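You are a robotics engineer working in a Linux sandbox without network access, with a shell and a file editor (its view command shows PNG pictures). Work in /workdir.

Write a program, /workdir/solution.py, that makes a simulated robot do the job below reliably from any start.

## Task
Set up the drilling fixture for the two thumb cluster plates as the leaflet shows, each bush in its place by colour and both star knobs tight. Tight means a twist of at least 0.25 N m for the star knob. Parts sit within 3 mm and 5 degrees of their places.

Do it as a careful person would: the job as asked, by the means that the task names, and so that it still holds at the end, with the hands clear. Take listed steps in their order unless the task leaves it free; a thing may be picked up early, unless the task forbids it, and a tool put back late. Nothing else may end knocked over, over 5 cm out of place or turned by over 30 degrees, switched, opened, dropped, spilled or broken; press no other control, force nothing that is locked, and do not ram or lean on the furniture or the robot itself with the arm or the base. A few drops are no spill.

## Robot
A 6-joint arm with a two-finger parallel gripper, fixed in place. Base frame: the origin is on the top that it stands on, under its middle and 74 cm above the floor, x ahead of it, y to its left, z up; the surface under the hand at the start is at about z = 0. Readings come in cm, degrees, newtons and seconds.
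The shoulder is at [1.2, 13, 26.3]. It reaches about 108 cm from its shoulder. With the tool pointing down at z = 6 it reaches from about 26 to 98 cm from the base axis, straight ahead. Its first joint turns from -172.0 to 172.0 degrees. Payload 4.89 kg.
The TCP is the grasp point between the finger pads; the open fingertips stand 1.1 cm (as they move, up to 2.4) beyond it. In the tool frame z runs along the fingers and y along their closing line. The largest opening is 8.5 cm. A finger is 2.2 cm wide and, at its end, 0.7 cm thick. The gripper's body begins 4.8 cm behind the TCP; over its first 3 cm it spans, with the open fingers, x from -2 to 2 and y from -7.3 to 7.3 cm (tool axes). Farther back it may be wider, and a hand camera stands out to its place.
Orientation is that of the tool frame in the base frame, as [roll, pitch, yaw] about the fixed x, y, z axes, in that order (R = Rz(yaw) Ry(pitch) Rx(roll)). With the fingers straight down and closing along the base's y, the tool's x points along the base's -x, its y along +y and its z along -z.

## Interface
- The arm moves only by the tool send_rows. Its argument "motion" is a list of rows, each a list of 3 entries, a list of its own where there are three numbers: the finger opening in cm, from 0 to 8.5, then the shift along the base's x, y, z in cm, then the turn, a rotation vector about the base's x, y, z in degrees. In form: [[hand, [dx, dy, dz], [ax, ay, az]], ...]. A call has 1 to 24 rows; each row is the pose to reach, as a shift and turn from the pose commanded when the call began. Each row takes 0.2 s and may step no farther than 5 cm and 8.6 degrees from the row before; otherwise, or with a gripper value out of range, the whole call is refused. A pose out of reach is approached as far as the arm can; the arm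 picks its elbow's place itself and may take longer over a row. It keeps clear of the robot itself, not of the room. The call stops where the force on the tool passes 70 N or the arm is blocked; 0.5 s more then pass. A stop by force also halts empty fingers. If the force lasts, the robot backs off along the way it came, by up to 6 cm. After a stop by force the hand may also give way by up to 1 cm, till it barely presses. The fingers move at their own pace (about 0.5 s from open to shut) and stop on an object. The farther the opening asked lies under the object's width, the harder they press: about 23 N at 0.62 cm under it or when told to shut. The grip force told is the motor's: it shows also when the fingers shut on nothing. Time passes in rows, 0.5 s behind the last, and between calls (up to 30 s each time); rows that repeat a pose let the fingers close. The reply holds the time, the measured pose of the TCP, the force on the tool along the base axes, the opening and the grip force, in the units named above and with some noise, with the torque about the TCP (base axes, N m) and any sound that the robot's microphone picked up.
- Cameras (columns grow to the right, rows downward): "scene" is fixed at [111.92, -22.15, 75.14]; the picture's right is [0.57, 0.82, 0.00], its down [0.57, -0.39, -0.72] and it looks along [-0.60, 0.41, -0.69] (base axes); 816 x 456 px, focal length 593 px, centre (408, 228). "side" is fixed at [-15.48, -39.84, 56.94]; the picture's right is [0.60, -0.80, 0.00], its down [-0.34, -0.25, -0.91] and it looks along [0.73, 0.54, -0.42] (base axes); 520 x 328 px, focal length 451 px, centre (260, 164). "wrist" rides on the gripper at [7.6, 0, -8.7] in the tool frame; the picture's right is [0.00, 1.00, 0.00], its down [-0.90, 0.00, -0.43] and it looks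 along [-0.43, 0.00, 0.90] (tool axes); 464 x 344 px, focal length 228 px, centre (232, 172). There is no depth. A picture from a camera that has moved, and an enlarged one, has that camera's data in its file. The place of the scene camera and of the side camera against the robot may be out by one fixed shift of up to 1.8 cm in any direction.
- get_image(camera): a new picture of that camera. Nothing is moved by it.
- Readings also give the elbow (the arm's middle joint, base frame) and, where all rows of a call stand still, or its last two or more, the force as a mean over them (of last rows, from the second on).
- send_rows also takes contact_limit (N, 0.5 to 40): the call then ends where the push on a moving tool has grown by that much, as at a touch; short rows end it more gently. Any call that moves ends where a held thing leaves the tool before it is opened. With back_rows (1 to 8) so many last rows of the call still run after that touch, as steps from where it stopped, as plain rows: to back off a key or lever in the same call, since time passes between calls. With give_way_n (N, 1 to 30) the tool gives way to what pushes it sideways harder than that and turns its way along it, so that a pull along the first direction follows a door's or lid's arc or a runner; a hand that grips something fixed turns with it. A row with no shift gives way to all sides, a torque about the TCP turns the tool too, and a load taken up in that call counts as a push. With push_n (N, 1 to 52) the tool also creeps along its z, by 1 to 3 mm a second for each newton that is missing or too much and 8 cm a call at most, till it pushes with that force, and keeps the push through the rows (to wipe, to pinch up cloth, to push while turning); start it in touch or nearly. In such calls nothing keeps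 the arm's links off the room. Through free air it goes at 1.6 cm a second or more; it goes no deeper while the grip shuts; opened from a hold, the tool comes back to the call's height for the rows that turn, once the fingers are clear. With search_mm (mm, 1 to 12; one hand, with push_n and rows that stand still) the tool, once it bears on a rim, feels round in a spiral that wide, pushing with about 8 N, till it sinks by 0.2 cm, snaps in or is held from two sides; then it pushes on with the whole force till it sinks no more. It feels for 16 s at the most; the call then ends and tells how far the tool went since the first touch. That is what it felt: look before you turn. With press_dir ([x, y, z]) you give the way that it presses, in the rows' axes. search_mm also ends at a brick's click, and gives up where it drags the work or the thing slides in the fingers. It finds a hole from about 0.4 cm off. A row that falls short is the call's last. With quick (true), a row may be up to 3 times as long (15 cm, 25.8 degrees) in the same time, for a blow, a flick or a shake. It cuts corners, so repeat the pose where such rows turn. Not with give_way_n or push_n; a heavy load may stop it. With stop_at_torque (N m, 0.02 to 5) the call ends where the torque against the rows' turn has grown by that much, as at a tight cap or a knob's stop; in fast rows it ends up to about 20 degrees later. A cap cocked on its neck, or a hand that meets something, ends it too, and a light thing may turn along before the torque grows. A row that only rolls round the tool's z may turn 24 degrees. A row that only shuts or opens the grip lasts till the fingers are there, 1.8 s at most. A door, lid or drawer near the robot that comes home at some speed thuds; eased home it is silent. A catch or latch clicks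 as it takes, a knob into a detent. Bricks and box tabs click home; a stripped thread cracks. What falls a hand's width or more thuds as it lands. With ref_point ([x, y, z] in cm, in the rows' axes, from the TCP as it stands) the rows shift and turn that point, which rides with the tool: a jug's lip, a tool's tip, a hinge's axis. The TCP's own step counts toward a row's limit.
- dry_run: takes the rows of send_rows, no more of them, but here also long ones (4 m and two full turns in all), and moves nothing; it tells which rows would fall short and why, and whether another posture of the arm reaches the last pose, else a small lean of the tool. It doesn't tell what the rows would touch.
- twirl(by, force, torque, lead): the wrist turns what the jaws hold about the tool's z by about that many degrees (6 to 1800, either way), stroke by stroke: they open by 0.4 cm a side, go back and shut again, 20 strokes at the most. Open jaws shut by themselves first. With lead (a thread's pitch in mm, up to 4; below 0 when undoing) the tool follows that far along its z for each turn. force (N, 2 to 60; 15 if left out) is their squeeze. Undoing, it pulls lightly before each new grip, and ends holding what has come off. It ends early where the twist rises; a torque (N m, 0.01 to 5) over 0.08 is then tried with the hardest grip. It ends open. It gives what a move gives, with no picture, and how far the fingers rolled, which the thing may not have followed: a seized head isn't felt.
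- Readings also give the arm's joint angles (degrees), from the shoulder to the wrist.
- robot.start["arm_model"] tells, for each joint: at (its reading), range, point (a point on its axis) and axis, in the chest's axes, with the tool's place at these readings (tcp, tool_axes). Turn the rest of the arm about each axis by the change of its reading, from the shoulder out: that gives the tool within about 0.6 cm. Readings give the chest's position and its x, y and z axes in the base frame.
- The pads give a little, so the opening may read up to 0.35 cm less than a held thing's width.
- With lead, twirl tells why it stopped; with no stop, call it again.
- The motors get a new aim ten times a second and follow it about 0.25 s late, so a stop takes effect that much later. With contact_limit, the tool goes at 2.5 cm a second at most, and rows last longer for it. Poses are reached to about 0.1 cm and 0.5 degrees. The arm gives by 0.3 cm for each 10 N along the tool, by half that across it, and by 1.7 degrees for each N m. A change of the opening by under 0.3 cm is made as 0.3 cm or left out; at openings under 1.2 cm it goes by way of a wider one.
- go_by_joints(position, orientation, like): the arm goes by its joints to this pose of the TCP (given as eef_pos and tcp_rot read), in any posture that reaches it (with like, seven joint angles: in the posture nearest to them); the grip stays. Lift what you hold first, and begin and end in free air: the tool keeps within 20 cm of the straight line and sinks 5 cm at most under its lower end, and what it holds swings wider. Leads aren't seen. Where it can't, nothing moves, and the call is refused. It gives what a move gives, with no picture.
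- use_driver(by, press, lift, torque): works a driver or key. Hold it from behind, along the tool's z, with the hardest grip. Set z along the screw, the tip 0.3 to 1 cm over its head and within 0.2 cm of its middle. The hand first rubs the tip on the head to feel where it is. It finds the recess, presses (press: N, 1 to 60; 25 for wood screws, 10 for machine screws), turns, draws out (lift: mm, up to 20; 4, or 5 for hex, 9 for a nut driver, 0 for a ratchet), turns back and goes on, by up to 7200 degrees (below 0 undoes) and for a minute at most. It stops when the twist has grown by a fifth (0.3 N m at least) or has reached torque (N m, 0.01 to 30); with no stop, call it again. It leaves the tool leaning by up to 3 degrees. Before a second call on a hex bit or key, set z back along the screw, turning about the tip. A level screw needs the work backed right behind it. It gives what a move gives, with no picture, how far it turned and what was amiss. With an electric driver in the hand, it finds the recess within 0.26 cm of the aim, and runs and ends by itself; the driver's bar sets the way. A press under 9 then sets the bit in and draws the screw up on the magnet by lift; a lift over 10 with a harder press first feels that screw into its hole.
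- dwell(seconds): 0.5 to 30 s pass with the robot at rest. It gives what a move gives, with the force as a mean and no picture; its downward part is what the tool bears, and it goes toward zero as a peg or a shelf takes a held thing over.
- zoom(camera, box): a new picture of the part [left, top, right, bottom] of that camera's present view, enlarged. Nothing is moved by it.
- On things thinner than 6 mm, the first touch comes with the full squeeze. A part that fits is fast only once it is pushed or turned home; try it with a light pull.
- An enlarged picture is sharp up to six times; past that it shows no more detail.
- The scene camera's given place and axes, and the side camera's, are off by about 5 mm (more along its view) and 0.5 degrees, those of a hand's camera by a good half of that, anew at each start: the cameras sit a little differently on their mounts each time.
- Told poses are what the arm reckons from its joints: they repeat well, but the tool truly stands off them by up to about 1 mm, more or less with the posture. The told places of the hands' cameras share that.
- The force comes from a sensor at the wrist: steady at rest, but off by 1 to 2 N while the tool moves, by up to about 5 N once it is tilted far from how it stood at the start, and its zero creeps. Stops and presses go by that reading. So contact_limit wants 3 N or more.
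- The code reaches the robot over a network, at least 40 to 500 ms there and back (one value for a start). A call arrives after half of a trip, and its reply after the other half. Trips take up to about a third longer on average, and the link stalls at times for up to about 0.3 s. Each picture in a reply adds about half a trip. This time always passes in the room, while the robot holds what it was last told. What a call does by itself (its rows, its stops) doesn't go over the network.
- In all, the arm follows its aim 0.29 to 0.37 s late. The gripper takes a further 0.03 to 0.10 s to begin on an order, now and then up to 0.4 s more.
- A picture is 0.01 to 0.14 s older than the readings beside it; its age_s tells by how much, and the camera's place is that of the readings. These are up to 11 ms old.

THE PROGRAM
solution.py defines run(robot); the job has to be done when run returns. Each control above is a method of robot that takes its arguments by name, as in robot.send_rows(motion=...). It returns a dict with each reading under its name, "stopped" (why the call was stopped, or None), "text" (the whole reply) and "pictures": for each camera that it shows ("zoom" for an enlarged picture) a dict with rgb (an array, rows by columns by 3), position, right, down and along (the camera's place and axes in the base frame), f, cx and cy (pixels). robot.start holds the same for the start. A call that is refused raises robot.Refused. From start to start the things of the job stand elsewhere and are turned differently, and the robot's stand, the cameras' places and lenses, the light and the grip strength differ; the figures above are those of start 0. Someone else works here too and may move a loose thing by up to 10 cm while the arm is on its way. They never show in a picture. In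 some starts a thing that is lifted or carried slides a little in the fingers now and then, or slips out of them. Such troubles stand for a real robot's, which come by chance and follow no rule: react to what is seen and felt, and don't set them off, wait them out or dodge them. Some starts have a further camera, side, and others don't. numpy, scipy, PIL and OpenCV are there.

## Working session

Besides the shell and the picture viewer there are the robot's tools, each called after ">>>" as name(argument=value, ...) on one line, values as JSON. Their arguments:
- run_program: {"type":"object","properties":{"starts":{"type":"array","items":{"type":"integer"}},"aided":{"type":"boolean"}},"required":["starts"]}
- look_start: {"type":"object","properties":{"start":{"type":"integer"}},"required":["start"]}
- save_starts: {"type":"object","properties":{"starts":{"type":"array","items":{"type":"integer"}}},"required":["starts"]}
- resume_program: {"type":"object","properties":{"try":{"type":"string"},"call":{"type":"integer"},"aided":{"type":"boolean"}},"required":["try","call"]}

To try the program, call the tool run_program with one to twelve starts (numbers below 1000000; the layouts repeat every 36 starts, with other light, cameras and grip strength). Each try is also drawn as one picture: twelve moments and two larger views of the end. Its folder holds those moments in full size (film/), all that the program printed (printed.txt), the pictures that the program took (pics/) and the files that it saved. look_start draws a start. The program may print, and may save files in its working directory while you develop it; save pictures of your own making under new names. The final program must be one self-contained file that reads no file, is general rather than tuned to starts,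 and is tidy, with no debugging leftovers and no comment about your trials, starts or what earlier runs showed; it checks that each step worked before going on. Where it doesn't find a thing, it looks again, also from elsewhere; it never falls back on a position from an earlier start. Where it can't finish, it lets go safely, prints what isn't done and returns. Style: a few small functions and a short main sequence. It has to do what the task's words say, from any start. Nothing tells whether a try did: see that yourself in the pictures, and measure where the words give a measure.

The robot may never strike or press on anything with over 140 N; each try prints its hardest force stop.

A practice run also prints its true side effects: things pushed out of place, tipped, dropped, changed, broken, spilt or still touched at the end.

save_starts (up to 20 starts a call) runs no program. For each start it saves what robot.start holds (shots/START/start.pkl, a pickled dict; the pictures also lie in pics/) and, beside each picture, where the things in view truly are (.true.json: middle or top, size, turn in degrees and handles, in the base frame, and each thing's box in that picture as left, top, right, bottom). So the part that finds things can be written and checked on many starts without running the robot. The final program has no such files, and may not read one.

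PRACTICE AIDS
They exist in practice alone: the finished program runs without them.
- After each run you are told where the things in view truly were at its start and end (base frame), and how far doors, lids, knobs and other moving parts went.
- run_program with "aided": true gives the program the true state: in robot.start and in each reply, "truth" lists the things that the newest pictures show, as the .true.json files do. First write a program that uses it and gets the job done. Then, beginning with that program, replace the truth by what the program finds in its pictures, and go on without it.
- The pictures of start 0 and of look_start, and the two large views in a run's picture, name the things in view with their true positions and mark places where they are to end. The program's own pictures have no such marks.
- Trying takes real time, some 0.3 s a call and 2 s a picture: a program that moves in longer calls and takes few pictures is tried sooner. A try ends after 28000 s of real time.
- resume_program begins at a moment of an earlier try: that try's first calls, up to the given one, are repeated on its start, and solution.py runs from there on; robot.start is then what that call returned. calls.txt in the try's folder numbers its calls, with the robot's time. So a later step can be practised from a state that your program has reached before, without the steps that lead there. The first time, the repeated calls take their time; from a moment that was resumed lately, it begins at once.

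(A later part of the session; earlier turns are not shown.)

```bash
cd /workdir/dev; cat p3_parts.py p4_see.py
```

```text
# ---------------------------------------------------------------- the parts

def ring(radius, x=0.0, y=0.0):
    angles = np.linspace(0, 2 * np.pi, 48 if np.max(radius) > 0.7 else 24, endpoint=False)
    return np.c_[x + radius * np.cos(angles), y + radius * np.sin(angles)]


def oblong(long, wide, corner, x=0.0, y=0.0, spacing=0.25):
    """The outline of a rectangle with round corners, anticlockwise."""
    points = []
    for i, (sx, sy) in enumerate([(1, 1), (-1, 1), (-1, -1), (1, -1)]):
        angles = np.radians(90 * i + np.linspace(0, 90, 5))
        points += list(np.c_[sx * (long / 2 - corner) + corner * np.cos(angles),
                             sy * (wide / 2 - corner) + corner * np.sin(angles)])
    points = np.array(points + points[:1])
    run = np.r_[0, np.cumsum(length(np.diff(points, axis=0)))]
    at = np.linspace(0, run[-1], int(run[-1] / spacing), endpoint=False)
    return np.c_[x + np.interp(at, run, points[:, 0]), y + np.interp(at, run, points[:, 1])]


def star():
    angles = np.arange(0, 360, 3.0)
    radius = np.interp(abs(wrap(angles, 60)), [9, 12, 15, 18, 21, 24, 30],
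                       [2.0, 1.965, 1.865, 1.755, 1.686, 1.641, 1.611])
    return radius[:, None] * np.c_[np.cos(np.radians(angles)), np.sin(np.radians(angles))]


def surface(solids, spacing=0.35):
    """Points all over the walls and tops of some upright prisms."""
    points = []
    for outline, bottom, top in solids:
        for z in np.linspace(bottom, top, int((top - bottom) / 0.6) + 2):
            points += [(x, y, z) for x, y in outline]
        polygon = outline.astype(np.float32)
        grid = product(*(np.arange(a, b, spacing) for a, b in zip(outline.min(0), outline.max(0))))
        points += [(x, y, top) for x, y in grid if cv2.pointPolygonTest(polygon, (x, y), False) > 0]
    return np.array(points)


def sheet(corner, side, other_side, spacing=0.7):
    """Points all over a parallelogram."""
    u, v = (np.linspace(0, 1, int(length(np.array(s)) / spacing) + 2) for s in (side, other_side))
    return corner + np.array(list(product(u, v))) @ np.array([side, other_side])


class Kind:
    """A kind of part: stacked prisms (outline, bottom, top) and the holes in its top face.

    order: the order of its symmetry about z, 0 for a round part
    sides: how it can be gripped: the fingers' turn, their opening, the side's half length
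    flank: the heights between which the pads should bear
    rests: its other ways of lying, as its tilt and its turn about its own axis
    """

    def __init__(self, name, colour, solids, holes, order, sides=(), flank=None, rests=()):
        self.name, self.colour, self.solids, self.holes = name, colour, solids, holes
        self.order, self.sides, self.flank, self.rests = order, sides, flank, rests
        self.height = solids[-1][2]
        self.middle = np.array([0, 0, self.height / 2])
        self.outline = max((s[0] for s in solids), key=lambda o: length(o).max())
        self.half, self.radius = self.outline.max(0), length(self.outline).max()
        self.hull = np.vstack([np.c_[o, np.full(len(o), z)] for o, *zs in solids for z in zs])
        self.skin = surface(solids)
        self.marks = [(hole, self.height) for hole in holes]
        self.core = np.array([(0.75 * x, 0.75 * y, (bottom + top) / 2) for outline, bottom, top in solids
                              for x, y in outline[::len(outline) // 8]])


class Part:
    """A part at a pose, and the share of its edges that a picture showed there."""

    def __init__(self, kind, pose, share=1.0):
        self.kind, self.pose, self.share = kind, pose, share
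        self.middle = apply(pose, kind.middle)
        self.span = np.ptp(apply(pose, kind.hull)[:, 2])


def stance(kind, spot, support, yaw, rest=(0, 0)):
    """The pose of a part that rests at this height, with its middle over the spot."""
    pose = frame(yaw=yaw, pitch=rest[0]) @ frame(yaw=rest[1])
    low = apply(pose, kind.hull)[:, 2].min() if rest[0] else 0
    return frame(*(spot[:2] - apply(pose, kind.middle)[:2]), support - low) @ pose


PIN_HOLES = [(-5.6, 1.4), (5.4, -1.3)]
GOLD_HOLES = [(-3.6, -1.3), (3.0, 1.3)]
BLACK_HOLES = [(-1.4, 1.3), (0.8, -1.3)]
KEY_HOLES = [(-3.5, 1.0), (-1.4, -0.9), (0.8, 1.0), (3.0, -0.9), (5.5, 1.2)]
STUDS = [(-9.8, 0.0), (9.8, 0.0)]
RACK_SPOTS = list(product((-6, -2, 2, 6), (-2.2, 2.2)))
BASE_TOP, STUD_TOP, PIN_TOP, PITCH_MM = 1.7, 6.8, 5.2, 1.25
KNOB_TORQUE = 0.4

BASE = Kind("fixture base", "grey", [(oblong(27.2, 9.6, 0.5), 0, BASE_TOP)],
            [ring(0.53, *p) for p in PIN_HOLES], 1)
BASE.marks += [(ring(0.31, *p), STUD_TOP) for p in STUDS]
BASE.skin = surface(BASE.solids + [(ring(0.4, *p), BASE_TOP, STUD_TOP) for p in STUDS]
                    + [(oblong(1.5, 3.2, 0.1, x, 0), BASE_TOP, 4.9) for x in (-12.4, 12.4)]
                    + [(ring(0.7, *p), BASE_TOP, 2.3) for p in product((-12.3, 12.3), (-3.6, 3.6))])
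RACK = Kind("rack", "wood", [(oblong(16.0, 8.4, 0.5), 0, 1.4)], [], 2)
PLATE_STAND = surface([(oblong(1.2, 9.0, 0.1, x, 0), -1.4, 0) for x in (-4.5, 4.5)])

LONG_SIDES = [(0, 5.6, 7), (180, 5.6, 7)]
PIN = Kind("locating pin", "grey", [(ring(0.5), 0.15, 4.3), (ring(0.35), 4.79, 4.8)], [],
           0, [(0, 1.0, 0)], (2.6, 4.2), [(90, 0)])
BOARD = Kind("backing board", "wood", [(oblong(15.6, 5.6, 0.05), 0, 0.9)],
             [ring(0.54, *p) for p in PIN_HOLES], 1, LONG_SIDES, (0, 0.9))
PLATE = Kind("thumb cluster plate", "grey", [(oblong(15.6, 5.6, 0.8), 0, 0.3)],
             [ring(0.54, *p) for p in PIN_HOLES] + [oblong(1.4, 1.4, 0.02, *p) for p in KEY_HOLES],
             1, LONG_SIDES, (-0.25, 0.3))
TEMPLATE = Kind("drill template", "red", [(oblong(15.6, 5.6, 0.4), 0, 1.0)],
                [ring(0.54, *p) for p in PIN_HOLES]
                + [ring(0.62, *p) for p in GOLD_HOLES + BLACK_HOLES], 1, LONG_SIDES, (0, 1.0))
BUSH_BODY = [(ring(0.56), 0.1, 1.0), (ring(0.975), 1.0, 1.9)]
BUSH_GRIP = 0, [(0, 1.95, 0)], (0.85, 1.9), [(63, 0), (90, 0), (180, 0)]
GOLD_BUSH = Kind("gold bush", "gold", BUSH_BODY, [ring(0.39)], *BUSH_GRIP)
BLACK_BUSH = Kind("black bush", "dark", BUSH_BODY, [ring(0.29)], *BUSH_GRIP)
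STRAP = Kind("clamp strap", "dark", [(oblong(6.4, 2.2, 0.3, spacing=0.2), 0, 1.0)], [ring(0.49)],
             2, [(0, 2.2, 2.8), (90, 6.4, 0.8)], (0, 1.0), [(90, 90)])
WASHER = Kind("clamp washer", "grey", [(ring(1.115), 0, 0.4)], [ring(0.485)],
              0, [(0, 2.25, 0)], (-0.2, 0.4))
KNOB = Kind("star knob", "yellow", [(ring(1.1), 0, 1.3), (star(), 1.3, 2.6)], [],
            6, [(0, 3.75, 0.72), (30, 4.0, 0.3)], (1.2, 2.6), [(59, 30), (90, 30), (180, 0)])
KINDS = [TEMPLATE, BOARD, PLATE, KNOB, STRAP, GOLD_BUSH, BLACK_BUSH, WASHER, PIN]
FOOT_ON_RACK = {PIN: 0.6, GOLD_BUSH: 0.6, BLACK_BUSH: 0.6, WASHER: 2.0}

# The leaflet's steps: the part, the places, its foot's height there, and the height of the
# pin, stud or rim that its foot meets on the way down.
LEAFLET = [(PIN, PIN_HOLES, 0.4, 1.8),
           (BOARD, [(0, 0)], 1.8, PIN_TOP),
           (PLATE, [(0, 0)], 2.7, PIN_TOP),
           (PLATE, [(0, 0)], 3.0, PIN_TOP),
           (TEMPLATE, [(0, 0)], 3.3, PIN_TOP),
           (GOLD_BUSH, GOLD_HOLES, 3.4, 4.3),
           (BLACK_BUSH, BLACK_HOLES, 3.4, 4.3),
           (STRAP, STUDS, 4.3, STUD_TOP),
           (WASHER, STUDS, 5.3, STUD_TOP),
           (KNOB, STUDS, 5.7, STUD_TOP)]

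# ---------------------------------------------------------------- finding parts in pictures

def silhouette(kind, yaw, scale):
    """A filter that weighs a part's top face against a band around it."""
    half = int((kind.radius + 1.0) * scale)
    face, whole = np.zeros((2, 2 * half + 1, 2 * half + 1), np.uint8)

    def draw(image, outline, value):
        cells = outline @ frame(yaw=yaw)[:2, :2].T * scale + half
        cv2.fillPoly(image, [np.round(cells * 16).astype(np.int32)], value, shift=4)
    draw(whole, kind.outline, 1)
    draw(face, kind.outline, 1)
    for hole in kind.holes:
        draw(face, hole, 0)
    distance = cv2.distanceTransform(1 - whole, cv2.DIST_L2, 5) / scale
    band = (distance > 0.15) & (distance < 0.8)
    face = cv2.erode(face, np.ones((2, 2), np.uint8))
    return (face / face.sum()).astype(np.float32), (band / band.sum()).astype(np.float32)


def sightings(view, kind, least=0.45):
    """Places in a top view that look like this part, as (score, pose), the best first."""
    mask = view.classes[kind.colour]
    period = {0: 1, 1: 180, 2: 180, 6: 60}[kind.order]
    yaws = np.arange(0, period, 4 if kind.radius > 5 else 10)
    best, best_yaw = np.zeros_like(mask), np.zeros_like(mask)
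    for yaw in yaws:
        face, band = silhouette(kind, yaw, view.scale)
        score = cv2.filter2D(mask, -1, face - band, borderType=cv2.BORDER_CONSTANT)
        best_yaw[score > best] = yaw
        best = np.maximum(best, score)
    found = []
    while best.max() > least and len(found) < 12:
        row, column = np.unravel_index(best.argmax(), best.shape)
        pose = view.pose @ frame(yaw=best_yaw[row, column])
        pose[:3, 3] = view.points([column, row])
        found.append((float(best.max()), pose, view.pictures[max(view.source[row, column], 0)]))
        cv2.circle(best, (int(column), int(row)), int((kind.half[1] + 0.9) * view.scale), 0, -1)
    return found


def finger_boxes(opening):
    """Boxes (low corner, high corner) round the finger on the tool's +y side, and the palm."""
    y, tip = opening / 2, tip_reach(opening)
    return np.array([[(-1.1, y, tip - 3.8), (1.1, y + 0.7, tip)],
                     [(-0.8, y + 0.7, tip - 3.8), (0.8, y + 1.35, tip - 0.7)],
                     [(-1.5, y, tip - 6.2), (1.5, y + 3.1, tip - 3.5)],
                     [(-1.95, 0, -9.0), (1.95, 6.3 + opening / 8.5, tip - 6.2)]])


def behind_fingers(picture, points):
    eye, points = apply(inv(picture.tool), picture.eye), apply(inv(picture.tool), points)
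    points[:, 1] = abs(points[:, 1])
    boxes = finger_boxes(picture.opening)[:3] + np.array([-0.15, 0.15])[:, None]
    along = (boxes[None] - eye) / (points - eye + 1e-9)[:, None, None]
    enter, leave = along.min(2).max(2), along.max(2).min(2)
    return ((enter < leave) & (enter < 1) & (leave > 0)).any(1)


def visible_edges(kind, pose, picture):
    """Points on the part's edges that this picture shows, with the edges' directions there."""
    eye = apply(inv(pose), picture.eye)
    points, tangents = [], []

    def add(outline, z, shown=slice(None)):
        along = unit(np.roll(outline, -1, 0) - np.roll(outline, 1, 0))
        points.append(np.c_[outline, np.full(len(outline), z)][shown])
        tangents.append(np.c_[along, np.zeros(len(along))][shown])
    for outline, bottom, top in kind.solids:
        along = np.roll(outline, -1, 0) - np.roll(outline, 1, 0)
        facing = (unit(along[:, ::-1] * [1, -1]) * (eye[:2] - outline)).sum(1)
        wall = facing / length(eye) * (top - bottom) > 0.12
        if kind is not PIN or top == kind.height:
            add(outline, top, (facing > 0) | (eye[2] > top))
        add(outline, bottom, wall | (eye[2] < bottom))
        if kind.order == 0 and wall.any():
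            aside = np.degrees(np.arccos(min(1.0, outline[0, 0] / length(eye[:2]))))
            for side, z in product((-aside, aside), np.arange(bottom + 0.1, top, 0.15)):
                points.append([apply(frame(yaw=bearing(eye) + side), [outline[0, 0], 0, z])])
                tangents.append([[0, 0, 1.0]])
    for outline, z in kind.marks:
        add(outline, z, np.full(len(outline), eye[2] > z))
    points, tangents = np.vstack(points), np.vstack(tangents)
    shown = ~behind_fingers(picture, apply(pose, points))
    rays = points[:, None] + unit(eye - points)[:, None] * np.arange(0.1, 4, 0.12)[:, None]
    for outline, bottom, top in kind.solids if len(kind.solids) > 1 else []:
        within = length(rays[..., :2]) < length(outline).min() - 0.03
        shown &= ~(within & (rays[..., 2] > bottom) & (rays[..., 2] < top)).any(1)
    return points[shown], tangents[shown]


def across(picture, points, tangents):
    """The directions in the picture that are square to these edges."""
    return unit(picture.pixels(points + 0.01 * tangents) - picture.pixels(points))[:, ::-1] * [1, -1]


def best_shift(kind, pose, pictures, span):
    """The level shift, span at most, that lays most of the part's edges on those in the pictures."""
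    grid = np.linspace(-span, span, 17)
    shifts = np.array(list(product(grid, grid, [0])))
    votes = np.zeros(len(shifts))
    for picture in pictures:
        points, tangents = visible_edges(kind, pose, picture)
        if len(points):
            points = apply(pose, points)
            pixels = picture.pixels(points + shifts[:, None])
            width = max(1.0, span / 8 * picture.focal / length(points - picture.eye).mean())
            side = width * across(picture, points, tangents @ pose[:3, :3].T)
            contrast = length(sample(picture.smooth, pixels + side) - sample(picture.smooth, pixels - side))
            votes += (contrast / (contrast + 6 * picture.grain)).sum(1)
    return shifts[np.argmax(votes * (1 - 0.02 * length(shifts) / span))]


def nearest_edges(picture, points, tangents, span):
    """For each point: the picture's edge beside it, its normal and its weight (nan: unseen)."""
    pixels, normals = picture.pixels(points), across(picture, points, tangents)
    reach = max(2.5, span * picture.focal / length(points - picture.eye).mean())
    steps = np.arange(-np.ceil(reach) - 1, np.ceil(reach) + 1.1, 0.5)
    lines = pixels[:, None] + steps[:, None] * normals[:, None]
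    profile = np.stack([map_coordinates(picture.smooth[..., c], lines.T[::-1], order=1).T
                        for c in range(3)], -1)
    slope, steps = length(profile[:, 2:] - profile[:, :-2]), steps[1:-1]
    peak = (slope[:, 1:-1] >= slope[:, :-2]) & (slope[:, 1:-1] > slope[:, 2:])
    merit = peak * np.sqrt(slope[:, 1:-1]) * np.exp(-0.7 * (steps[1:-1] / reach) ** 2)
    row, at = np.arange(len(points)), merit.argmax(1) + 1
    before, strength, after = slope[row, at - 1], slope[row, at], slope[row, at + 1]
    offset = steps[at] + 0.25 * (before - after) / np.minimum(before - 2 * strength + after, -1e-6)
    weight = np.clip((strength - picture.grain) / (2 * picture.grain), 0, 1) * peak[row, at - 1]
    weight[~picture.inside(pixels, 3)] = np.nan
    return pixels + offset[:, None] * normals, normals, weight


LYING = (1, 1, 0, 0, 0, 10)             # how freely a fit may shift (cm) and turn (degrees)
FREE = (0.5, 0.5, 0.5, 6, 6, 6)


def fit(kind, pose, pictures, freedom=LYING, span=0.4, mount_freedom=(0,) * 6):
    """Moves a part, about its middle and along the base's axes, till its edges lie on those in
    the pictures. Returns its pose and the share of its edges that were found there."""
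    if span > 0.25:
        pose = frame(*best_shift(kind, pose, pictures, span)) @ pose
    centre = frame(*apply(pose, kind.middle))
    mount = inv(pictures[0].told) @ pictures[0].camera
    spread = np.r_[freedom, mount_freedom].astype(float)
    free = np.flatnonzero(spread)

    def settle(x):
        change = np.zeros(12)
        change[free] = x * spread[free]
        for picture in pictures if any(mount_freedom) else []:
            picture.correct(mount @ twist(change[6:9], change[9:]))
        return centre @ twist(change[:3], change[3:6]) @ inv(centre) @ pose

    def misses(x, seen):
        moved = settle(x)
        return np.concatenate([((p.pixels(apply(moved, points)) - edges) * normals).sum(1)
                               for p, points, edges, normals, _ in seen])
    x, share = np.zeros(len(free)), 0.0
    for span in np.geomspace(max(0.12, span / 2), 0.04, 6):
        moved, seen = settle(x), []
        for p in pictures:
            points, tangents = visible_edges(kind, moved, p)
            if len(points):
                seen.append((p, points, *nearest_edges(
                    p, apply(moved, points), tangents @ moved[:3, :3].T, span)))
        weights = np.concatenate([s[4] for s in seen] + [[]])
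        if np.isfinite(weights).sum() < 12:
            return pose, 0.0
        pixel = length(centre[:3, 3] - pictures[0].eye) / pictures[0].focal
        miss = misses(x, seen)
        slopes = np.array([misses(x + 1e-3 * e, seen) - miss for e in np.eye(len(x))]).T / 1e-3
        step = np.zeros(len(x))
        for soft in np.array([0.8, 0.5, 0.3, 0.3]) * max(span / pixel, 2.0):
            w = np.nan_to_num(weights) / (1 + ((miss + slopes @ step) / soft) ** 2) ** 2
            w *= (pixel / 0.05) ** 2 / max(1.0, len(w) / 100)
            step = -np.linalg.solve(slopes.T @ (w[:, None] * slopes) + 0.05 * np.eye(len(x)),
                                    slopes.T @ (w * miss) + 0.05 * x)
        x = x + step
        share = np.nanmean(weights * (abs(miss + slopes @ step) < max(1.0, 0.035 / pixel)))
    return settle(x), share


class Evidence:
    """What a picture has to say for a kind of part: edges by their direction, and colour."""

    def __init__(self, picture, kind, bench):
        self.picture, self.kind, self.known_maps = picture, kind, {}
        dx, dy = (cv2.Sobel(picture.smooth, -1, *order) / 8 for order in ((1, 0), (0, 1)))
        slopes = np.array([length(dx * np.cos(a) + dy * np.sin(a)) for a in np.arange(8) * np.pi / 8])
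        slopes = np.maximum(0, slopes - np.roll(slopes, 4, 0)).astype(np.float32)
        self.edges = slopes / (slopes + 2 * picture.grain)
        self.colour = colour_classes(cv2.GaussianBlur(picture.rgb, (0, 0), 1), bench)[kind.colour]

    def maps(self, slack):
        """The edges, widened by so many pixels, with the colour as the last map."""
        if slack not in self.known_maps:
            disc = cv2.getStructuringElement(cv2.MORPH_ELLIPSE, (2 * slack + 1,) * 2)
            maps = [cv2.GaussianBlur(cv2.dilate(e, disc), (0, 0), slack / 2) for e in self.edges]
            maps = np.array(maps + [self.colour], np.float32)
            self.known_maps[slack] = np.pad(maps, ((0, 0), (1, 1), (1, 1)), constant_values=0.15)
        return self.known_maps[slack]

    def votes(self, pose, moves, slack):
        """How well the part would fit the picture after each of these moves from a pose."""
        picture, maps = self.picture, self.maps(slack)
        points, tangents = visible_edges(self.kind, pose, picture)
        if len(points) < 12:
            return np.zeros(len(moves))
        some = np.linspace(0, len(points) - 1, 70).astype(int)
        points = apply(pose, np.vstack([points[some], self.kind.core]))
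        normals = across(picture, points[:70], tangents[some] @ pose[:3, :3].T)
        layers = np.r_[np.round(bearing(normals.T) / 22.5).astype(int) % 8, [8] * len(self.kind.core)]
        x, y, z = np.moveaxis((picture.to_camera @ moves)[:, :3] @ np.c_[points, np.ones(len(points))].T, 1, 0)
        columns, rows = (np.clip(v / z * picture.focal + centre + 1.5, 0, size - 1).astype(int)
                         for v, centre, size in zip((x, y), picture.centre, maps.shape[:0:-1]))
        found = maps[layers, rows, columns]
        return found[:, :70].mean(1) + 0.25 * found[:, 70:].mean(1)


def moves_about(point, changes):
    """For each row of shift and turn about a point, the matrix that makes it."""
    moves = np.tile(np.eye(4), (len(changes), 1, 1))
    moves[:, :3, :3] = Rotation.from_rotvec(changes[:, 3:], degrees=True).as_matrix()
    moves[:, :3, 3] = point + changes[:, :3] - moves[:, :3, :3] @ point
    return moves


def rough_poses(kind, evidence, supports, count=12):
    """The likeliest poses of a part that rests, in any of its ways, on one of these points."""
    origin, found = supports.mean(0), []
    moves = moves_about(origin, np.c_[supports - origin, np.zeros_like(supports)])
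    for rest in [(0, 0), *kind.rests]:
        period = 360 if rest[0] % 180 else 360 // (kind.order or 360)
        for yaw in range(0, period, 6 if kind.radius > 5 else 12):
            pose = stance(kind, origin, origin[2], yaw, rest)
            votes = sum(e.votes(pose, moves, 5 if kind.radius > 5 else 2) for e in evidence)
            found += [(votes[i], moves[i] @ pose) for i in np.argsort(-votes)[:20]]
    poses = []
    for _, pose in sorted(found, key=lambda item: -item[0]):
        if len(poses) < count and not any(is_alike(kind, pose, other) for other in poses):
            poses.append(pose)
    return poses


def is_alike(kind, a, b):
    turn = length(turn_of(inv(a) @ b)) if kind.order == 1 else tilt_of(inv(a) @ b)
    return length(apply(a, kind.middle) - apply(b, kind.middle)) < 0.5 + kind.radius / 4 and turn < 22


def refine(kind, pose, evidence, may_tilt):
    """Improves a rough pose by ever narrower random trials, and then by a fit to the edges."""
    random, long = np.random.default_rng(0), kind.radius > 5
    spread = np.array([0.25, 0.25, 0.4, 14 * may_tilt, 14 * may_tilt, 8]) * np.repeat([1 + 1.5 * long, 1 - long / 3], 3)
    for slack in (5, 5, 5, 4, 4, 3, 3, 2, 2, 1) if long else (3, 3, 2, 2, 2, 1, 1):
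        changes, middle = random.normal(0, spread, (500, 6)), apply(pose, kind.middle)
        votes = sum(e.votes(pose, moves_about(middle, changes), slack) for e in evidence)
        best = changes[np.argsort(-votes)[:20]]
        pose, spread = moves_about(middle, best.mean(0)[None])[0] @ pose, 0.3 * spread + 0.7 * best.std(0)
    freedom = (0.3, 0.3, 0.3, 5 * may_tilt, 5 * may_tilt, 5)
    pose, share = fit(kind, pose, [e.picture for e in evidence], freedom, 0.2)
    votes = np.mean([e.votes(pose, np.eye(4)[None], 1) for e in evidence])
    return Part(kind, pose, share), share / 2 + votes - 0.05 * may_tilt
```

```bash
cd /workdir/dev; cat p5_bench.py p6_plan.py
```

```text
# ---------------------------------------------------------------- what stands on the bench

VIEW_HEIGHT = 1.2
WORK_AREA = np.array([(-40.0, -36.0), (42.0, 34.0)])
ROBOT_BODY = surface([(oblong(26.0, 34.7, 0.1, 2.5, -4.15, 0.6), 6.5, 10),
                      (ring(10.0, *SHOULDER[:2]), 10, 34)], 1.0)
EASEL_HALF, EASEL_RISE = 21.2, np.array([0, 15.5, 27.0])
EASEL = np.vstack([sheet((-EASEL_HALF, 0, 0), (2 * EASEL_HALF, 0, 0), EASEL_RISE),
                   sheet((-60, 20, 0), (120, 0, 0), (0, 0, 60), 2.0)])
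BEYOND_BENCH = sheet((49, -10, 0), (0, 50, 0), (0, 0, 28), 1.5)


def find_easel(view):
    """The middle of the leaflet's foot: paper behind it, bare bench before and beside it."""
    grid = np.stack(np.meshgrid(np.arange(-25, 25.01, 1 / view.scale),
                                np.arange(-5, 5.01, 1 / view.scale)), -1)
    best = (0.0, None)
    for yaw in range(-8, 9):
        u, v = np.moveaxis(grid @ frame(yaw=yaw)[:2, :2], -1, 0)
        paper = (abs(u) < EASEL_HALF) & (v > 0) & (v < 1.2)
        bare = (abs(u) < EASEL_HALF + 2) & (abs(v) < 1.2) & ~paper
        score = sum(cv2.filter2D(view.classes[colour], -1, (mask / mask.sum()).astype(np.float32))
                    for colour, mask in (("grey", paper), ("bench", bare))) / 2
        score[:int(view.size[1] / 2 + 8 * view.scale)] = 0
        if score.max() > best[0]:
            cell = np.unravel_index(score.argmax(), score.shape)[::-1]
            best = score.max(), view.pose @ frame(*apply(inv(view.pose), view.points(cell)), yaw)
    return best[1] if best[0] > 0.7 else None


class Bench:
    """The fixture, the leaflet's easel, the rack, the plates' stand, and the parts.

    stray: the part that has last left the hand, at the pose where it is thought to be
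    failed_grasps: the styles of grasp that have not worked in the present step
    """

    def __init__(self, camera, fixture):
        self.camera, self.fixture = camera, fixture
        self.easel = self.rack = self.map = self.stray = None
        self.loose, self.fitted, self.slots, self.failed_grasps = [], [], [], set()

    def obstacles(self, without=None):
        parts = [p for p in self.loose + self.fitted + [self.stray] if p is not None and p is not without]
        points = [ROBOT_BODY, apply(self.fixture, BEYOND_BENCH), apply(self.fixture, BASE.skin)]
        points += [apply(self.easel, EASEL)] if self.easel is not None else []
        points += [apply(self.rack, RACK.skin)] if self.rack is not None else []
        points += [apply(slot, PLATE_STAND) for slot in self.slots]
        return np.vstack(points + [apply(p.pose, p.kind.skin) for p in parts])

    def forget(self, part):
        self.loose, self.stray = [p for p in self.loose if p is not part], None

    def in_work_area(self, point, picture):
        """Whether a sighting lies on the bench, and not on the leaflet or the platform."""
        x, y, _ = apply(inv(self.fixture), point)
        ray = point + np.linspace(0, 0.7, 50)[:, None] * (picture.eye - point)
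        u, v, z = apply(inv(self.easel), ray).T
        on_leaflet = (abs(u) < EASEL_HALF) & (v * EASEL_RISE[2] > z * EASEL_RISE[1])
        on_platform = (ray[:, 0] < 15.5) & (abs(ray[:, 1] + 4.2) < 17.4) & (ray[:, 2] < 10)
        return ((WORK_AREA[0] < (x, y)).all() and ((x, y) < WORK_AREA[1]).all()
                and not on_leaflet.any() and not on_platform.any())

    def on_rack(self, point):
        return self.rack is not None and covers(Part(RACK, self.rack), point)

    def supports(self, kind, point):
        """The heights at which a part's foot may be here."""
        if self.on_rack(point):
            return [FOOT_ON_RACK.get(kind, RACK.height)]
        return [1.4, 0.0] if kind is PLATE else [0.0]

    def identify(self, kind, spot, picture):
        """The best pose for a part that was sighted at this spot, and how well it fits."""
        point, yaw = spot[:3, 3], bearing(spot[:, 0])
        turns = {1: (0, 180), 6: (0, 20, 40)}.get(kind.order, (0,))
        poses = [stance(kind, picture.shifted(point, z + kind.height), z, yaw + turn)
                 for z in self.supports(kind, point) for turn in turns]
        fits = [fit(kind, pose, [picture], span=0.6) for pose in poses]
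        if max(share for _, share in fits) < 0.8:
            point = picture.shifted(point, kind.radius)
            fits += [fit(kind, stance(kind, point, 0, yaw, rest), [picture], span=0.6)
                     for rest in kind.rests for yaw in range(0, 360, 30)]
        return max(fits, key=lambda result: result[1] - 0.08 * (tilt_of(result[0]) > 10))

    def find_rack(self, view):
        guesses = [(at_height(spot, 0), picture) for _, spot, picture in sightings(view, RACK, 0.7)]
        guesses += [(self.rack, p) for p in view.pictures if self.rack is not None]
        for guess, picture in guesses:
            pose, share = fit(RACK, guess, [picture], span=0.8)
            if share > 0.75:
                self.rack = pose
                return

    def standing_pins(self, view):
        for x, y in RACK_SPOTS if self.rack is not None else []:
            pin = Part(PIN, self.rack @ frame(x, y, FOOT_ON_RACK[PIN]))
            picture, top = view.picture_at(pin.middle), apply(pin.pose, [0, 0, PIN.height])
            if picture and view.share("grey", picture.shifted(top, VIEW_HEIGHT), 0.2) > 0.25:
                yield pin

    def sighted_parts(self, view):
        """The loose parts in a top view. Of small ones at one spot, the best fit counts."""
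        found = [Part(BASE, self.fixture)]
        for kind in KINDS[:-1]:
            for score, spot, picture in sightings(view, kind):
                point = spot[:3, 3]
                rivals = [part for part in found if covers(part, point)]
                is_rack = kind is BOARD and self.on_rack(point)
                if is_rack or any(rival.kind.radius > 1.5 for rival in rivals):
                    continue
                if self.in_work_area(point, picture):
                    part = Part(kind, *self.identify(kind, spot, picture))
                    if part.share > max([1.2 - score] + [rival.share for rival in rivals]):
                        found = [other for other in found if other not in rivals] + [part]
        return found[1:] + [pin for pin in self.standing_pins(view)
                            if not any(covers(part, pin.middle) for part in found)]

    def update(self, view):
        """Takes in what a top view shows, and returns the loose parts in it."""
        self.find_rack(view)
        found = self.sighted_parts(view)
        self.loose = found + [old for old in self.loose
                              if not view.shows(apply(old.pose, old.kind.hull))
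                              and not any(covers(new, old.middle) for new in found)]
        for part in found:
            on_stand = part.kind is PLATE and part.pose[2, 3] > 1
            if on_stand and len(self.slots) < 2 and all(apart(part.pose, s) > 7 for s in self.slots):
                self.slots.append(part.pose)
        return found

    def resting_points(self, kind, point):
        """Points all round this one, at the heights where something could bear such a part."""
        step = 0.6 if kind.radius > 5 else 0.3
        grid = np.array(list(product(np.arange(-10, 10.1, step), repeat=2))) + point[:2]
        known = self.obstacles(without=self.stray)
        known = known[(abs(known[:, :2] - point[:2]) < 19).all(1) & (known[:, 2] < 7)]
        heights = np.zeros((128, 128), np.float32)
        np.maximum.at(heights, tuple(np.round((known[:, :2] - point[:2]) / 0.3).astype(int).T + 64), known[:, 2])
        cells = tuple(np.round((grid - point[:2]) / 0.3).astype(int).T + 64)
        levels = [cv2.dilate(heights, np.ones((size, size)))[cells] for size in (2, int(kind.radius / 0.2))]
        levels += [0 * levels[0], (levels[0] + levels[1]) / 2][:1 + (kind.radius > 3)]
        points = np.unique(np.vstack([np.c_[grid, z.round(1)] for z in levels]), axis=0)
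        return points[~self.is_taken(kind, points + kind.middle)]

    def is_taken(self, kind, points):
        """Whether a known part of about this size has its middle there."""
        middles = [p.middle for p in self.loose + self.fitted if abs(p.kind.radius / kind.radius - 1) < 0.2]
        return (length(points[..., None, :] - np.reshape(middles, (-1, 3))) < 0.9).any(-1)

    def search(self, kind, point, pictures):
        """A part near this point that is none of those known, however it lies; or None."""
        evidence = [Evidence(picture, kind, self.camera.bench) for picture in pictures]
        poses = rough_poses(kind, evidence, self.resting_points(kind, point))
        results = [refine(kind, pose, evidence, may_tilt) for pose in poses for may_tilt in (False, True)]
        results = [(part, merit) for part, merit in results
                   if part.share > 0.5 and not self.is_taken(kind, part.middle)]
        part, merit = max(results, key=lambda result: result[1], default=(None, 0))
        return part if merit > 0.85 else None

    def odd_spots(self, kind):
        """Places in the map with something of this part's size that is not known."""
        count, _, stats, centres = cv2.connectedComponentsWithStats(
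            (self.map.seen - self.map.classes["bench"] > 0.5).astype(np.uint8))
        areas = stats[:, cv2.CC_STAT_AREA] / self.map.scale ** 2 / (kind.half[0] * max(kind.half[1], kind.height))
        spots = self.map.points(centres[(areas > 0.8) & (areas < 10)])
        return [spot for spot in spots if self.in_work_area(spot, self.map.picture_at(spot) or self.map.pictures[0])
                and all(length((spot - part.middle)[:2]) > 2.5 for part in self.loose)]


def covers(part, point):
    """Whether a point lies within a part's outline, as seen from above."""
    offset = apply(inv(frame(*part.middle, bearing(part.pose[:, 0]))), point)[:2]
    return (abs(offset) < part.kind.half + 0.3).all()


# ---------------------------------------------------------------- planning

HAND_BOXES = np.array([[(-3.9, 0, -16.0), (3.9, 3.9, -8.5)],          # body
                       [(-5.5, 0, -12.2), (-3.0, 1.9, -7.3)],         # its connector
                       [(3.0, 0, -13.5), (9.9, 2.4, -8.0)],           # camera
                       [(-5.0, 0, -31.0), (5.0, 5.0, -16.0)]])        # wrist
GAPS = (0.6, 0.3)                       # between a pad and the part as the hand comes and goes
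MOST_SLANT = 50.0                       # of the tool, from straight down
LIFT = 2.0
PUSH_OPENING = 3.5


def hand_boxes(opening):
    return np.vstack([finger_boxes(opening), HAND_BOXES])


def clearance(pose, boxes, points, upward=1.0):
    """The least gap from boxes, mirrored in y, to the points and the bench. Gaps along the
    boxes' z count `upward` times."""
    middles, halves = boxes.mean(1), np.ptp(boxes, axis=1) / 2
    lowest = pose[2, 3] + middles @ (pose[2, 0], -abs(pose[2, 1]), pose[2, 2]) - halves @ abs(pose[2, :3])
    x, y, z = apply(inv(pose), points).T[:, None]
    (mx, my, mz), (hx, hy, hz) = middles.T[..., None], halves.T[..., None]
    gaps = np.maximum(np.maximum(abs(x - mx) - hx, abs(abs(y) - my) - hy), (abs(z - mz) - hz) * upward)
    return min(lowest.min() * upward, gaps.min(initial=9.0))


def near(points, pose, radius):
    return points[length(points[:, :2] - pose[:2, 3]) < radius + 0.8 * points[:, 2]]


def is_allowed(tool, spare=0.5):
    """Whether the robot will go there: it keeps its open hand off its own body."""
    return in_reach(tool, spare) and clearance(
        raised(tool, 9), hand_boxes(MAX_OPENING), near(ROBOT_BODY, tool, 9) + (0, 0, 9)) > spare


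class Grasp:
    """A pose of the tool in a part's frame, and how poor a hold it gives."""

    def __init__(self, kind, side, lean, slide, depth):
        (spin, self.width, half), (bottom, top) = side, kind.flank
        tips = frame(yaw=spin) @ frame(slide, 0, (bottom + top) / 2, 0, lean) @ DOWN @ frame(z=depth)
        self.style, self.tool = (side, lean, slide), tips @ frame(z=-tip_reach(self.width))
        along = np.clip(slide + np.linspace(-0.9, 0.9, 7), -half, half)
        flank = np.array(np.meshgrid(along, 0, np.linspace(bottom, top, 14))).reshape(3, -1).T
        x, _, z = apply(inv(tips) @ frame(yaw=spin), flank).T
        self.hold = np.mean((abs(x) < 1.0) & (z < 0))
        self.cost = 0.7 * abs(slide) + 5 * (1 - self.hold) + 0.5 * abs(depth)
        # A thin part is let go this far over its seat, for the fingertips stand out below it.
        lowest = apply(tips, [(-1.1, 0, 0), (1.1, 0, 0)])[:, 2].min()
        self.drop = max(0.0, 0.15 - lowest) if not kind.rests else 0.0


@cache
def grasps(kind):
    leans = range(-180, 180, 6) if kind.rests else range(-48, 49, 6)
    depths = np.arange(np.ptp(kind.flank) / 2 + 0.02, -1.0 if kind.rests else -0.4, -0.12)
    slides = range(-5, 6) if kind.radius > 5 else np.linspace(-0.9, 0.9, 5)
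    slides = (-2, -1.2, -0.6, 0, 0.6, 1.2, 2) if kind is STRAP else slides
    options = [Grasp(kind, *choice) for choice in product(kind.sides, leans, slides, depths)]
    return [grasp for grasp in options if grasp.hold > 0.33]


def turned(pose, order):
    """All the poses that are the same as this one by an order of symmetry (0: round)."""
    return np.array([pose @ frame(yaw=yaw) for yaw in range(0, 360, 360 // order if order else 15)])


def awkwardness(poses, grasp):
    """For each pose of a part: the cost of a slanting tool, of pads that are not level with each
    other, and of a camera that hangs low."""
    ahead, aside, along, height = (poses[:, 2] @ grasp.tool).T
    slant = np.degrees(np.arccos(np.clip(-along, -1, 1)))
    cost = slant / 30 + 8 * abs(aside) + 0.3 * np.maximum(0, 8 - (height + 9.9 * ahead - 8 * along))
    return np.where((slant < MOST_SLANT) & (abs(aside) < 0.55), cost, np.inf)


class Access:
    """How the hand gets at a part that has this pose: the tool's pose and the fingers' opening."""

    def __init__(self, pose, grasp, points, least_cost):
        self.pose, self.tool, self.cost = pose, pose @ grasp.tool, np.inf
        self.style, self.width = grasp.style, grasp.width
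        if is_allowed(self.tool) and is_allowed(raised(self.tool, LIFT)) and in_reach(raised(self.tool, 8)):
            shut = clearance(self.tool, finger_boxes(grasp.width), points, 2.5)
            for gap in GAPS if shut > 0.2 else ():
                opening = grasp.width + 2 * gap
                room = min(shut, clearance(self.tool, hand_boxes(opening), points, 2.5))
                cost = least_cost + 6 * max(0.0, 0.55 - room) + 2 * (GAPS[0] - gap)
                if room > 0.2 and cost < self.cost:
                    self.cost, self.opening = cost, opening


def best_access(poses, grasp, points):
    costs, best = awkwardness(poses, grasp), None
    for i in np.flatnonzero(costs < 9):
        costs[i] += abs(posture(poses[i] @ grasp.tool)[2]) / 300
    for i in np.argsort(costs):
        if costs[i] >= (best.cost if best else 9):
            break
        access = Access(poses[i], grasp, points, costs[i])
        best = access if access.cost < (best.cost if best else np.inf) else best
    return best


def ways(points, part, goals, choice, ceiling):
    """Yields (grasp, access to take the part, access to leave it at a goal), the best first."""
    origins = turned(part.pose, part.kind.order)
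    here, there = near(points, part.pose, 11), near(points, goals[0], 11)
    queue = [(grasp.cost + awkwardness(origins, grasp).min() + awkwardness(goals, grasp).min(), i, (grasp,))
             for i, grasp in enumerate(choice)]
    heapq.heapify(queue)
    while queue and queue[0][0] < ceiling:
        _, i, (grasp, *accesses) = heapq.heappop(queue)
        if accesses:
            yield grasp, *accesses
            continue
        take = best_access(origins, grasp, here)
        leave = take and best_access(raised(goals, grasp.drop), grasp, there)
        if leave:
            heapq.heappush(queue, (grasp.cost + take.cost + leave.cost, i, (grasp, take, leave)))


class Load:
    """A part in the hand: its pose in the tool's frame, and how it was taken."""

    def __init__(self, kind, pose, take):
        self.kind, self.pose, self.take = kind, pose, take


def plan(arm, bench, part, goals, height, straight=False, ceiling=13.0):
    """The best way to take a part and bring it down from this height to one of the goals,
    that the arm can follow: (access to take it, access to leave it), or None."""
    choice = [grasp for grasp in grasps(part.kind) if grasp.style[1] == 0 or not straight]
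    points, tried = bench.obstacles(without=part), set(bench.failed_grasps)
    for grasp, take, leave in ways(points, part, goals, choice, ceiling):
        if grasp.style not in tried:
            tried.add(grasp.style)
            load, lifted = Load(part.kind, inv(grasp.tool), take), raised(take.tool, LIFT)
            come = next(routes(bench.obstacles(), arm.pose, hover(take.tool, part), take.opening), None)
            carry = come and next(routes(points, lifted, raised(leave.tool, height), take.width, load), None)
            if carry and arm.can_follow(*come, take.tool, lifted, *carry, leave.tool):
                return take, leave
        if len(tried - bench.failed_grasps) > 15:
            break
    return None


def hover(tool, part, margin=1.0):
    """The tool's pose, drawn up along its pads till the fingertips are clear of the part."""
    up = unit(np.array([0, 0, 1]) - tool[2, 1] * tool[:3, 1])
    return frame(*up * (min(part.span, 2 * part.kind.height + 1) + margin)) @ tool


def routes(points, start, goal, opening, load=None):
    """Yields lists of poses that lead up, across and down to the goal, clear of these points."""
    boxes = hand_boxes(opening)

    def room(tool):
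        close = near(points, tool, 16)
        gap = clearance(tool, boxes, close) if is_allowed(tool, 0.2) else -9.0
        if load is None:
            return gap
        box = np.array([[(-load.kind.half[0], 0, 0), (*load.kind.half, load.kind.height)]])
        return min(gap, clearance(tool @ load.pose, box, close))

    def is_clear(poses, margin):
        return all(room(tool) > margin for tool in rows_through(poses, 1.5, 9.0))

    @cache
    def ascent(from_goal, inward, rise):
        tool = goal if from_goal else start
        top = at_height(tool, max(start[2, 3], goal[2, 3]) + rise)
        poses = [tool, drawn_in(tool, inward), drawn_in(top, inward)]
        return poses if is_clear(poses, min(1.0, room(tool) - 0.15)) else None
    options = product((0, 1.5, 3, 5, 8, 12, 18, 26), (0, 4, 10, 20), (0, 10, 20))
    for rise, leave, come in sorted(options, key=lambda o: o[0] + (o[1] + o[2]) / 3):
        down = ascent(True, come, rise)
        up = down and ascent(False, leave, rise)
        if up and is_clear([up[-1], down[-1]], 1.0):
            poses = up + down[::-1]
            yield [b for a, b in zip(poses, poses[1:]) if not is_same(a, b)] or [goal]


def drawn_in(tool, distance):
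    """The same pose, this much nearer to the middle of the arm's reach, or more if need be."""
    way = (tool[:3, 3] - SHOULDER) * (1, 1, 0)
    way = unit(way) * 55 - way
    poses = [frame(*(unit(way) * min(d, length(way)))) @ tool for d in range(distance, 40, 2)]
    return next((pose for pose in poses if is_allowed(pose)), tool)


def free_spots(bench, part):
    """Places on the bare bench, within easy reach, where a part can be set down."""
    bare = cv2.distanceTransform((bench.map.classes["bench"] > 0.5).astype(np.uint8), cv2.DIST_L2, 5)
    spots = bench.map.points(np.argwhere(bare > 6 * bench.map.scale)[::7, ::-1]) * (1, 1, 0)
    spots = spots[abs(length(spots - SHOULDER * (1, 1, 0)) - 56) < 18]
    gaps = cKDTree(bench.obstacles(without=part)[:, :2]).query(spots[:, :2])[0]
    cost = length(spots - part.middle) + length(spots - bench.fixture[:3, 3]) + 20 * np.maximum(0, 11 - gaps)
    cost[gaps < part.kind.radius + 1.5] = np.inf
    for _ in range(3):
        if cost.min(initial=np.inf) < np.inf:
            spot = spots[cost.argmin()]
            cost[length(spots - spot) < 8] = np.inf
            yield spot


def waysides(bench, part):
    """Yields sets of poses in which a part could be set down so that it is better to take."""
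    kind = part.kind
    rests = [(0, 0)] + [rest for rest in kind.rests if rest[0] < min(100, tilt_of(part.pose) + 10)]
    yaws = bearing(bench.fixture[:, 0]) + np.array((-90, 90) if kind.order == 1 else range(0, 360, 15))
    for spot, rest in product(list(free_spots(bench, part)), rests[::-1] if kind is PIN else rests):
        for fall in (0, 0.7) if rest[0] == 90 or kind is STRAP else (0,):
            yield np.array([stance(kind, spot, fall, yaw, rest) for yaw in yaws])


def pushes(bench, plate):
    """Yields the tool's first and last pose for sliding a plate toward the middle of its stand,
    with both fingers behind its long edge."""
    middle = apply(inv(plate.pose), np.mean([slot[:3, 3] for slot in bench.slots], axis=0))
    ahead = plate.pose @ frame(yaw=90 * np.sign(middle[1]))
    points = bench.obstacles(without=plate)
    for lean, turn in product(range(12, 50, 6), (0, 180)) if 3 < abs(middle[1]) < 6 else ():
        sine, cosine = np.sin(np.radians(lean)), np.cos(np.radians(lean))
        tips = frame(-3.3 - 1.1 * cosine - 0.9 * sine / cosine, 0, 1.1 * sine - 0.6, 0, lean)
        first = ahead @ tips @ frame(yaw=turn) @ DOWN @ frame(z=-tip_reach(PUSH_OPENING))
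        last = frame(*ahead[:3, 0] * 6.0) @ first
        if all(is_allowed(tool) and clearance(tool, hand_boxes(PUSH_OPENING), points) > 0.3
               for tool in (hover(first, plate), first, last)):
            yield first, last
```

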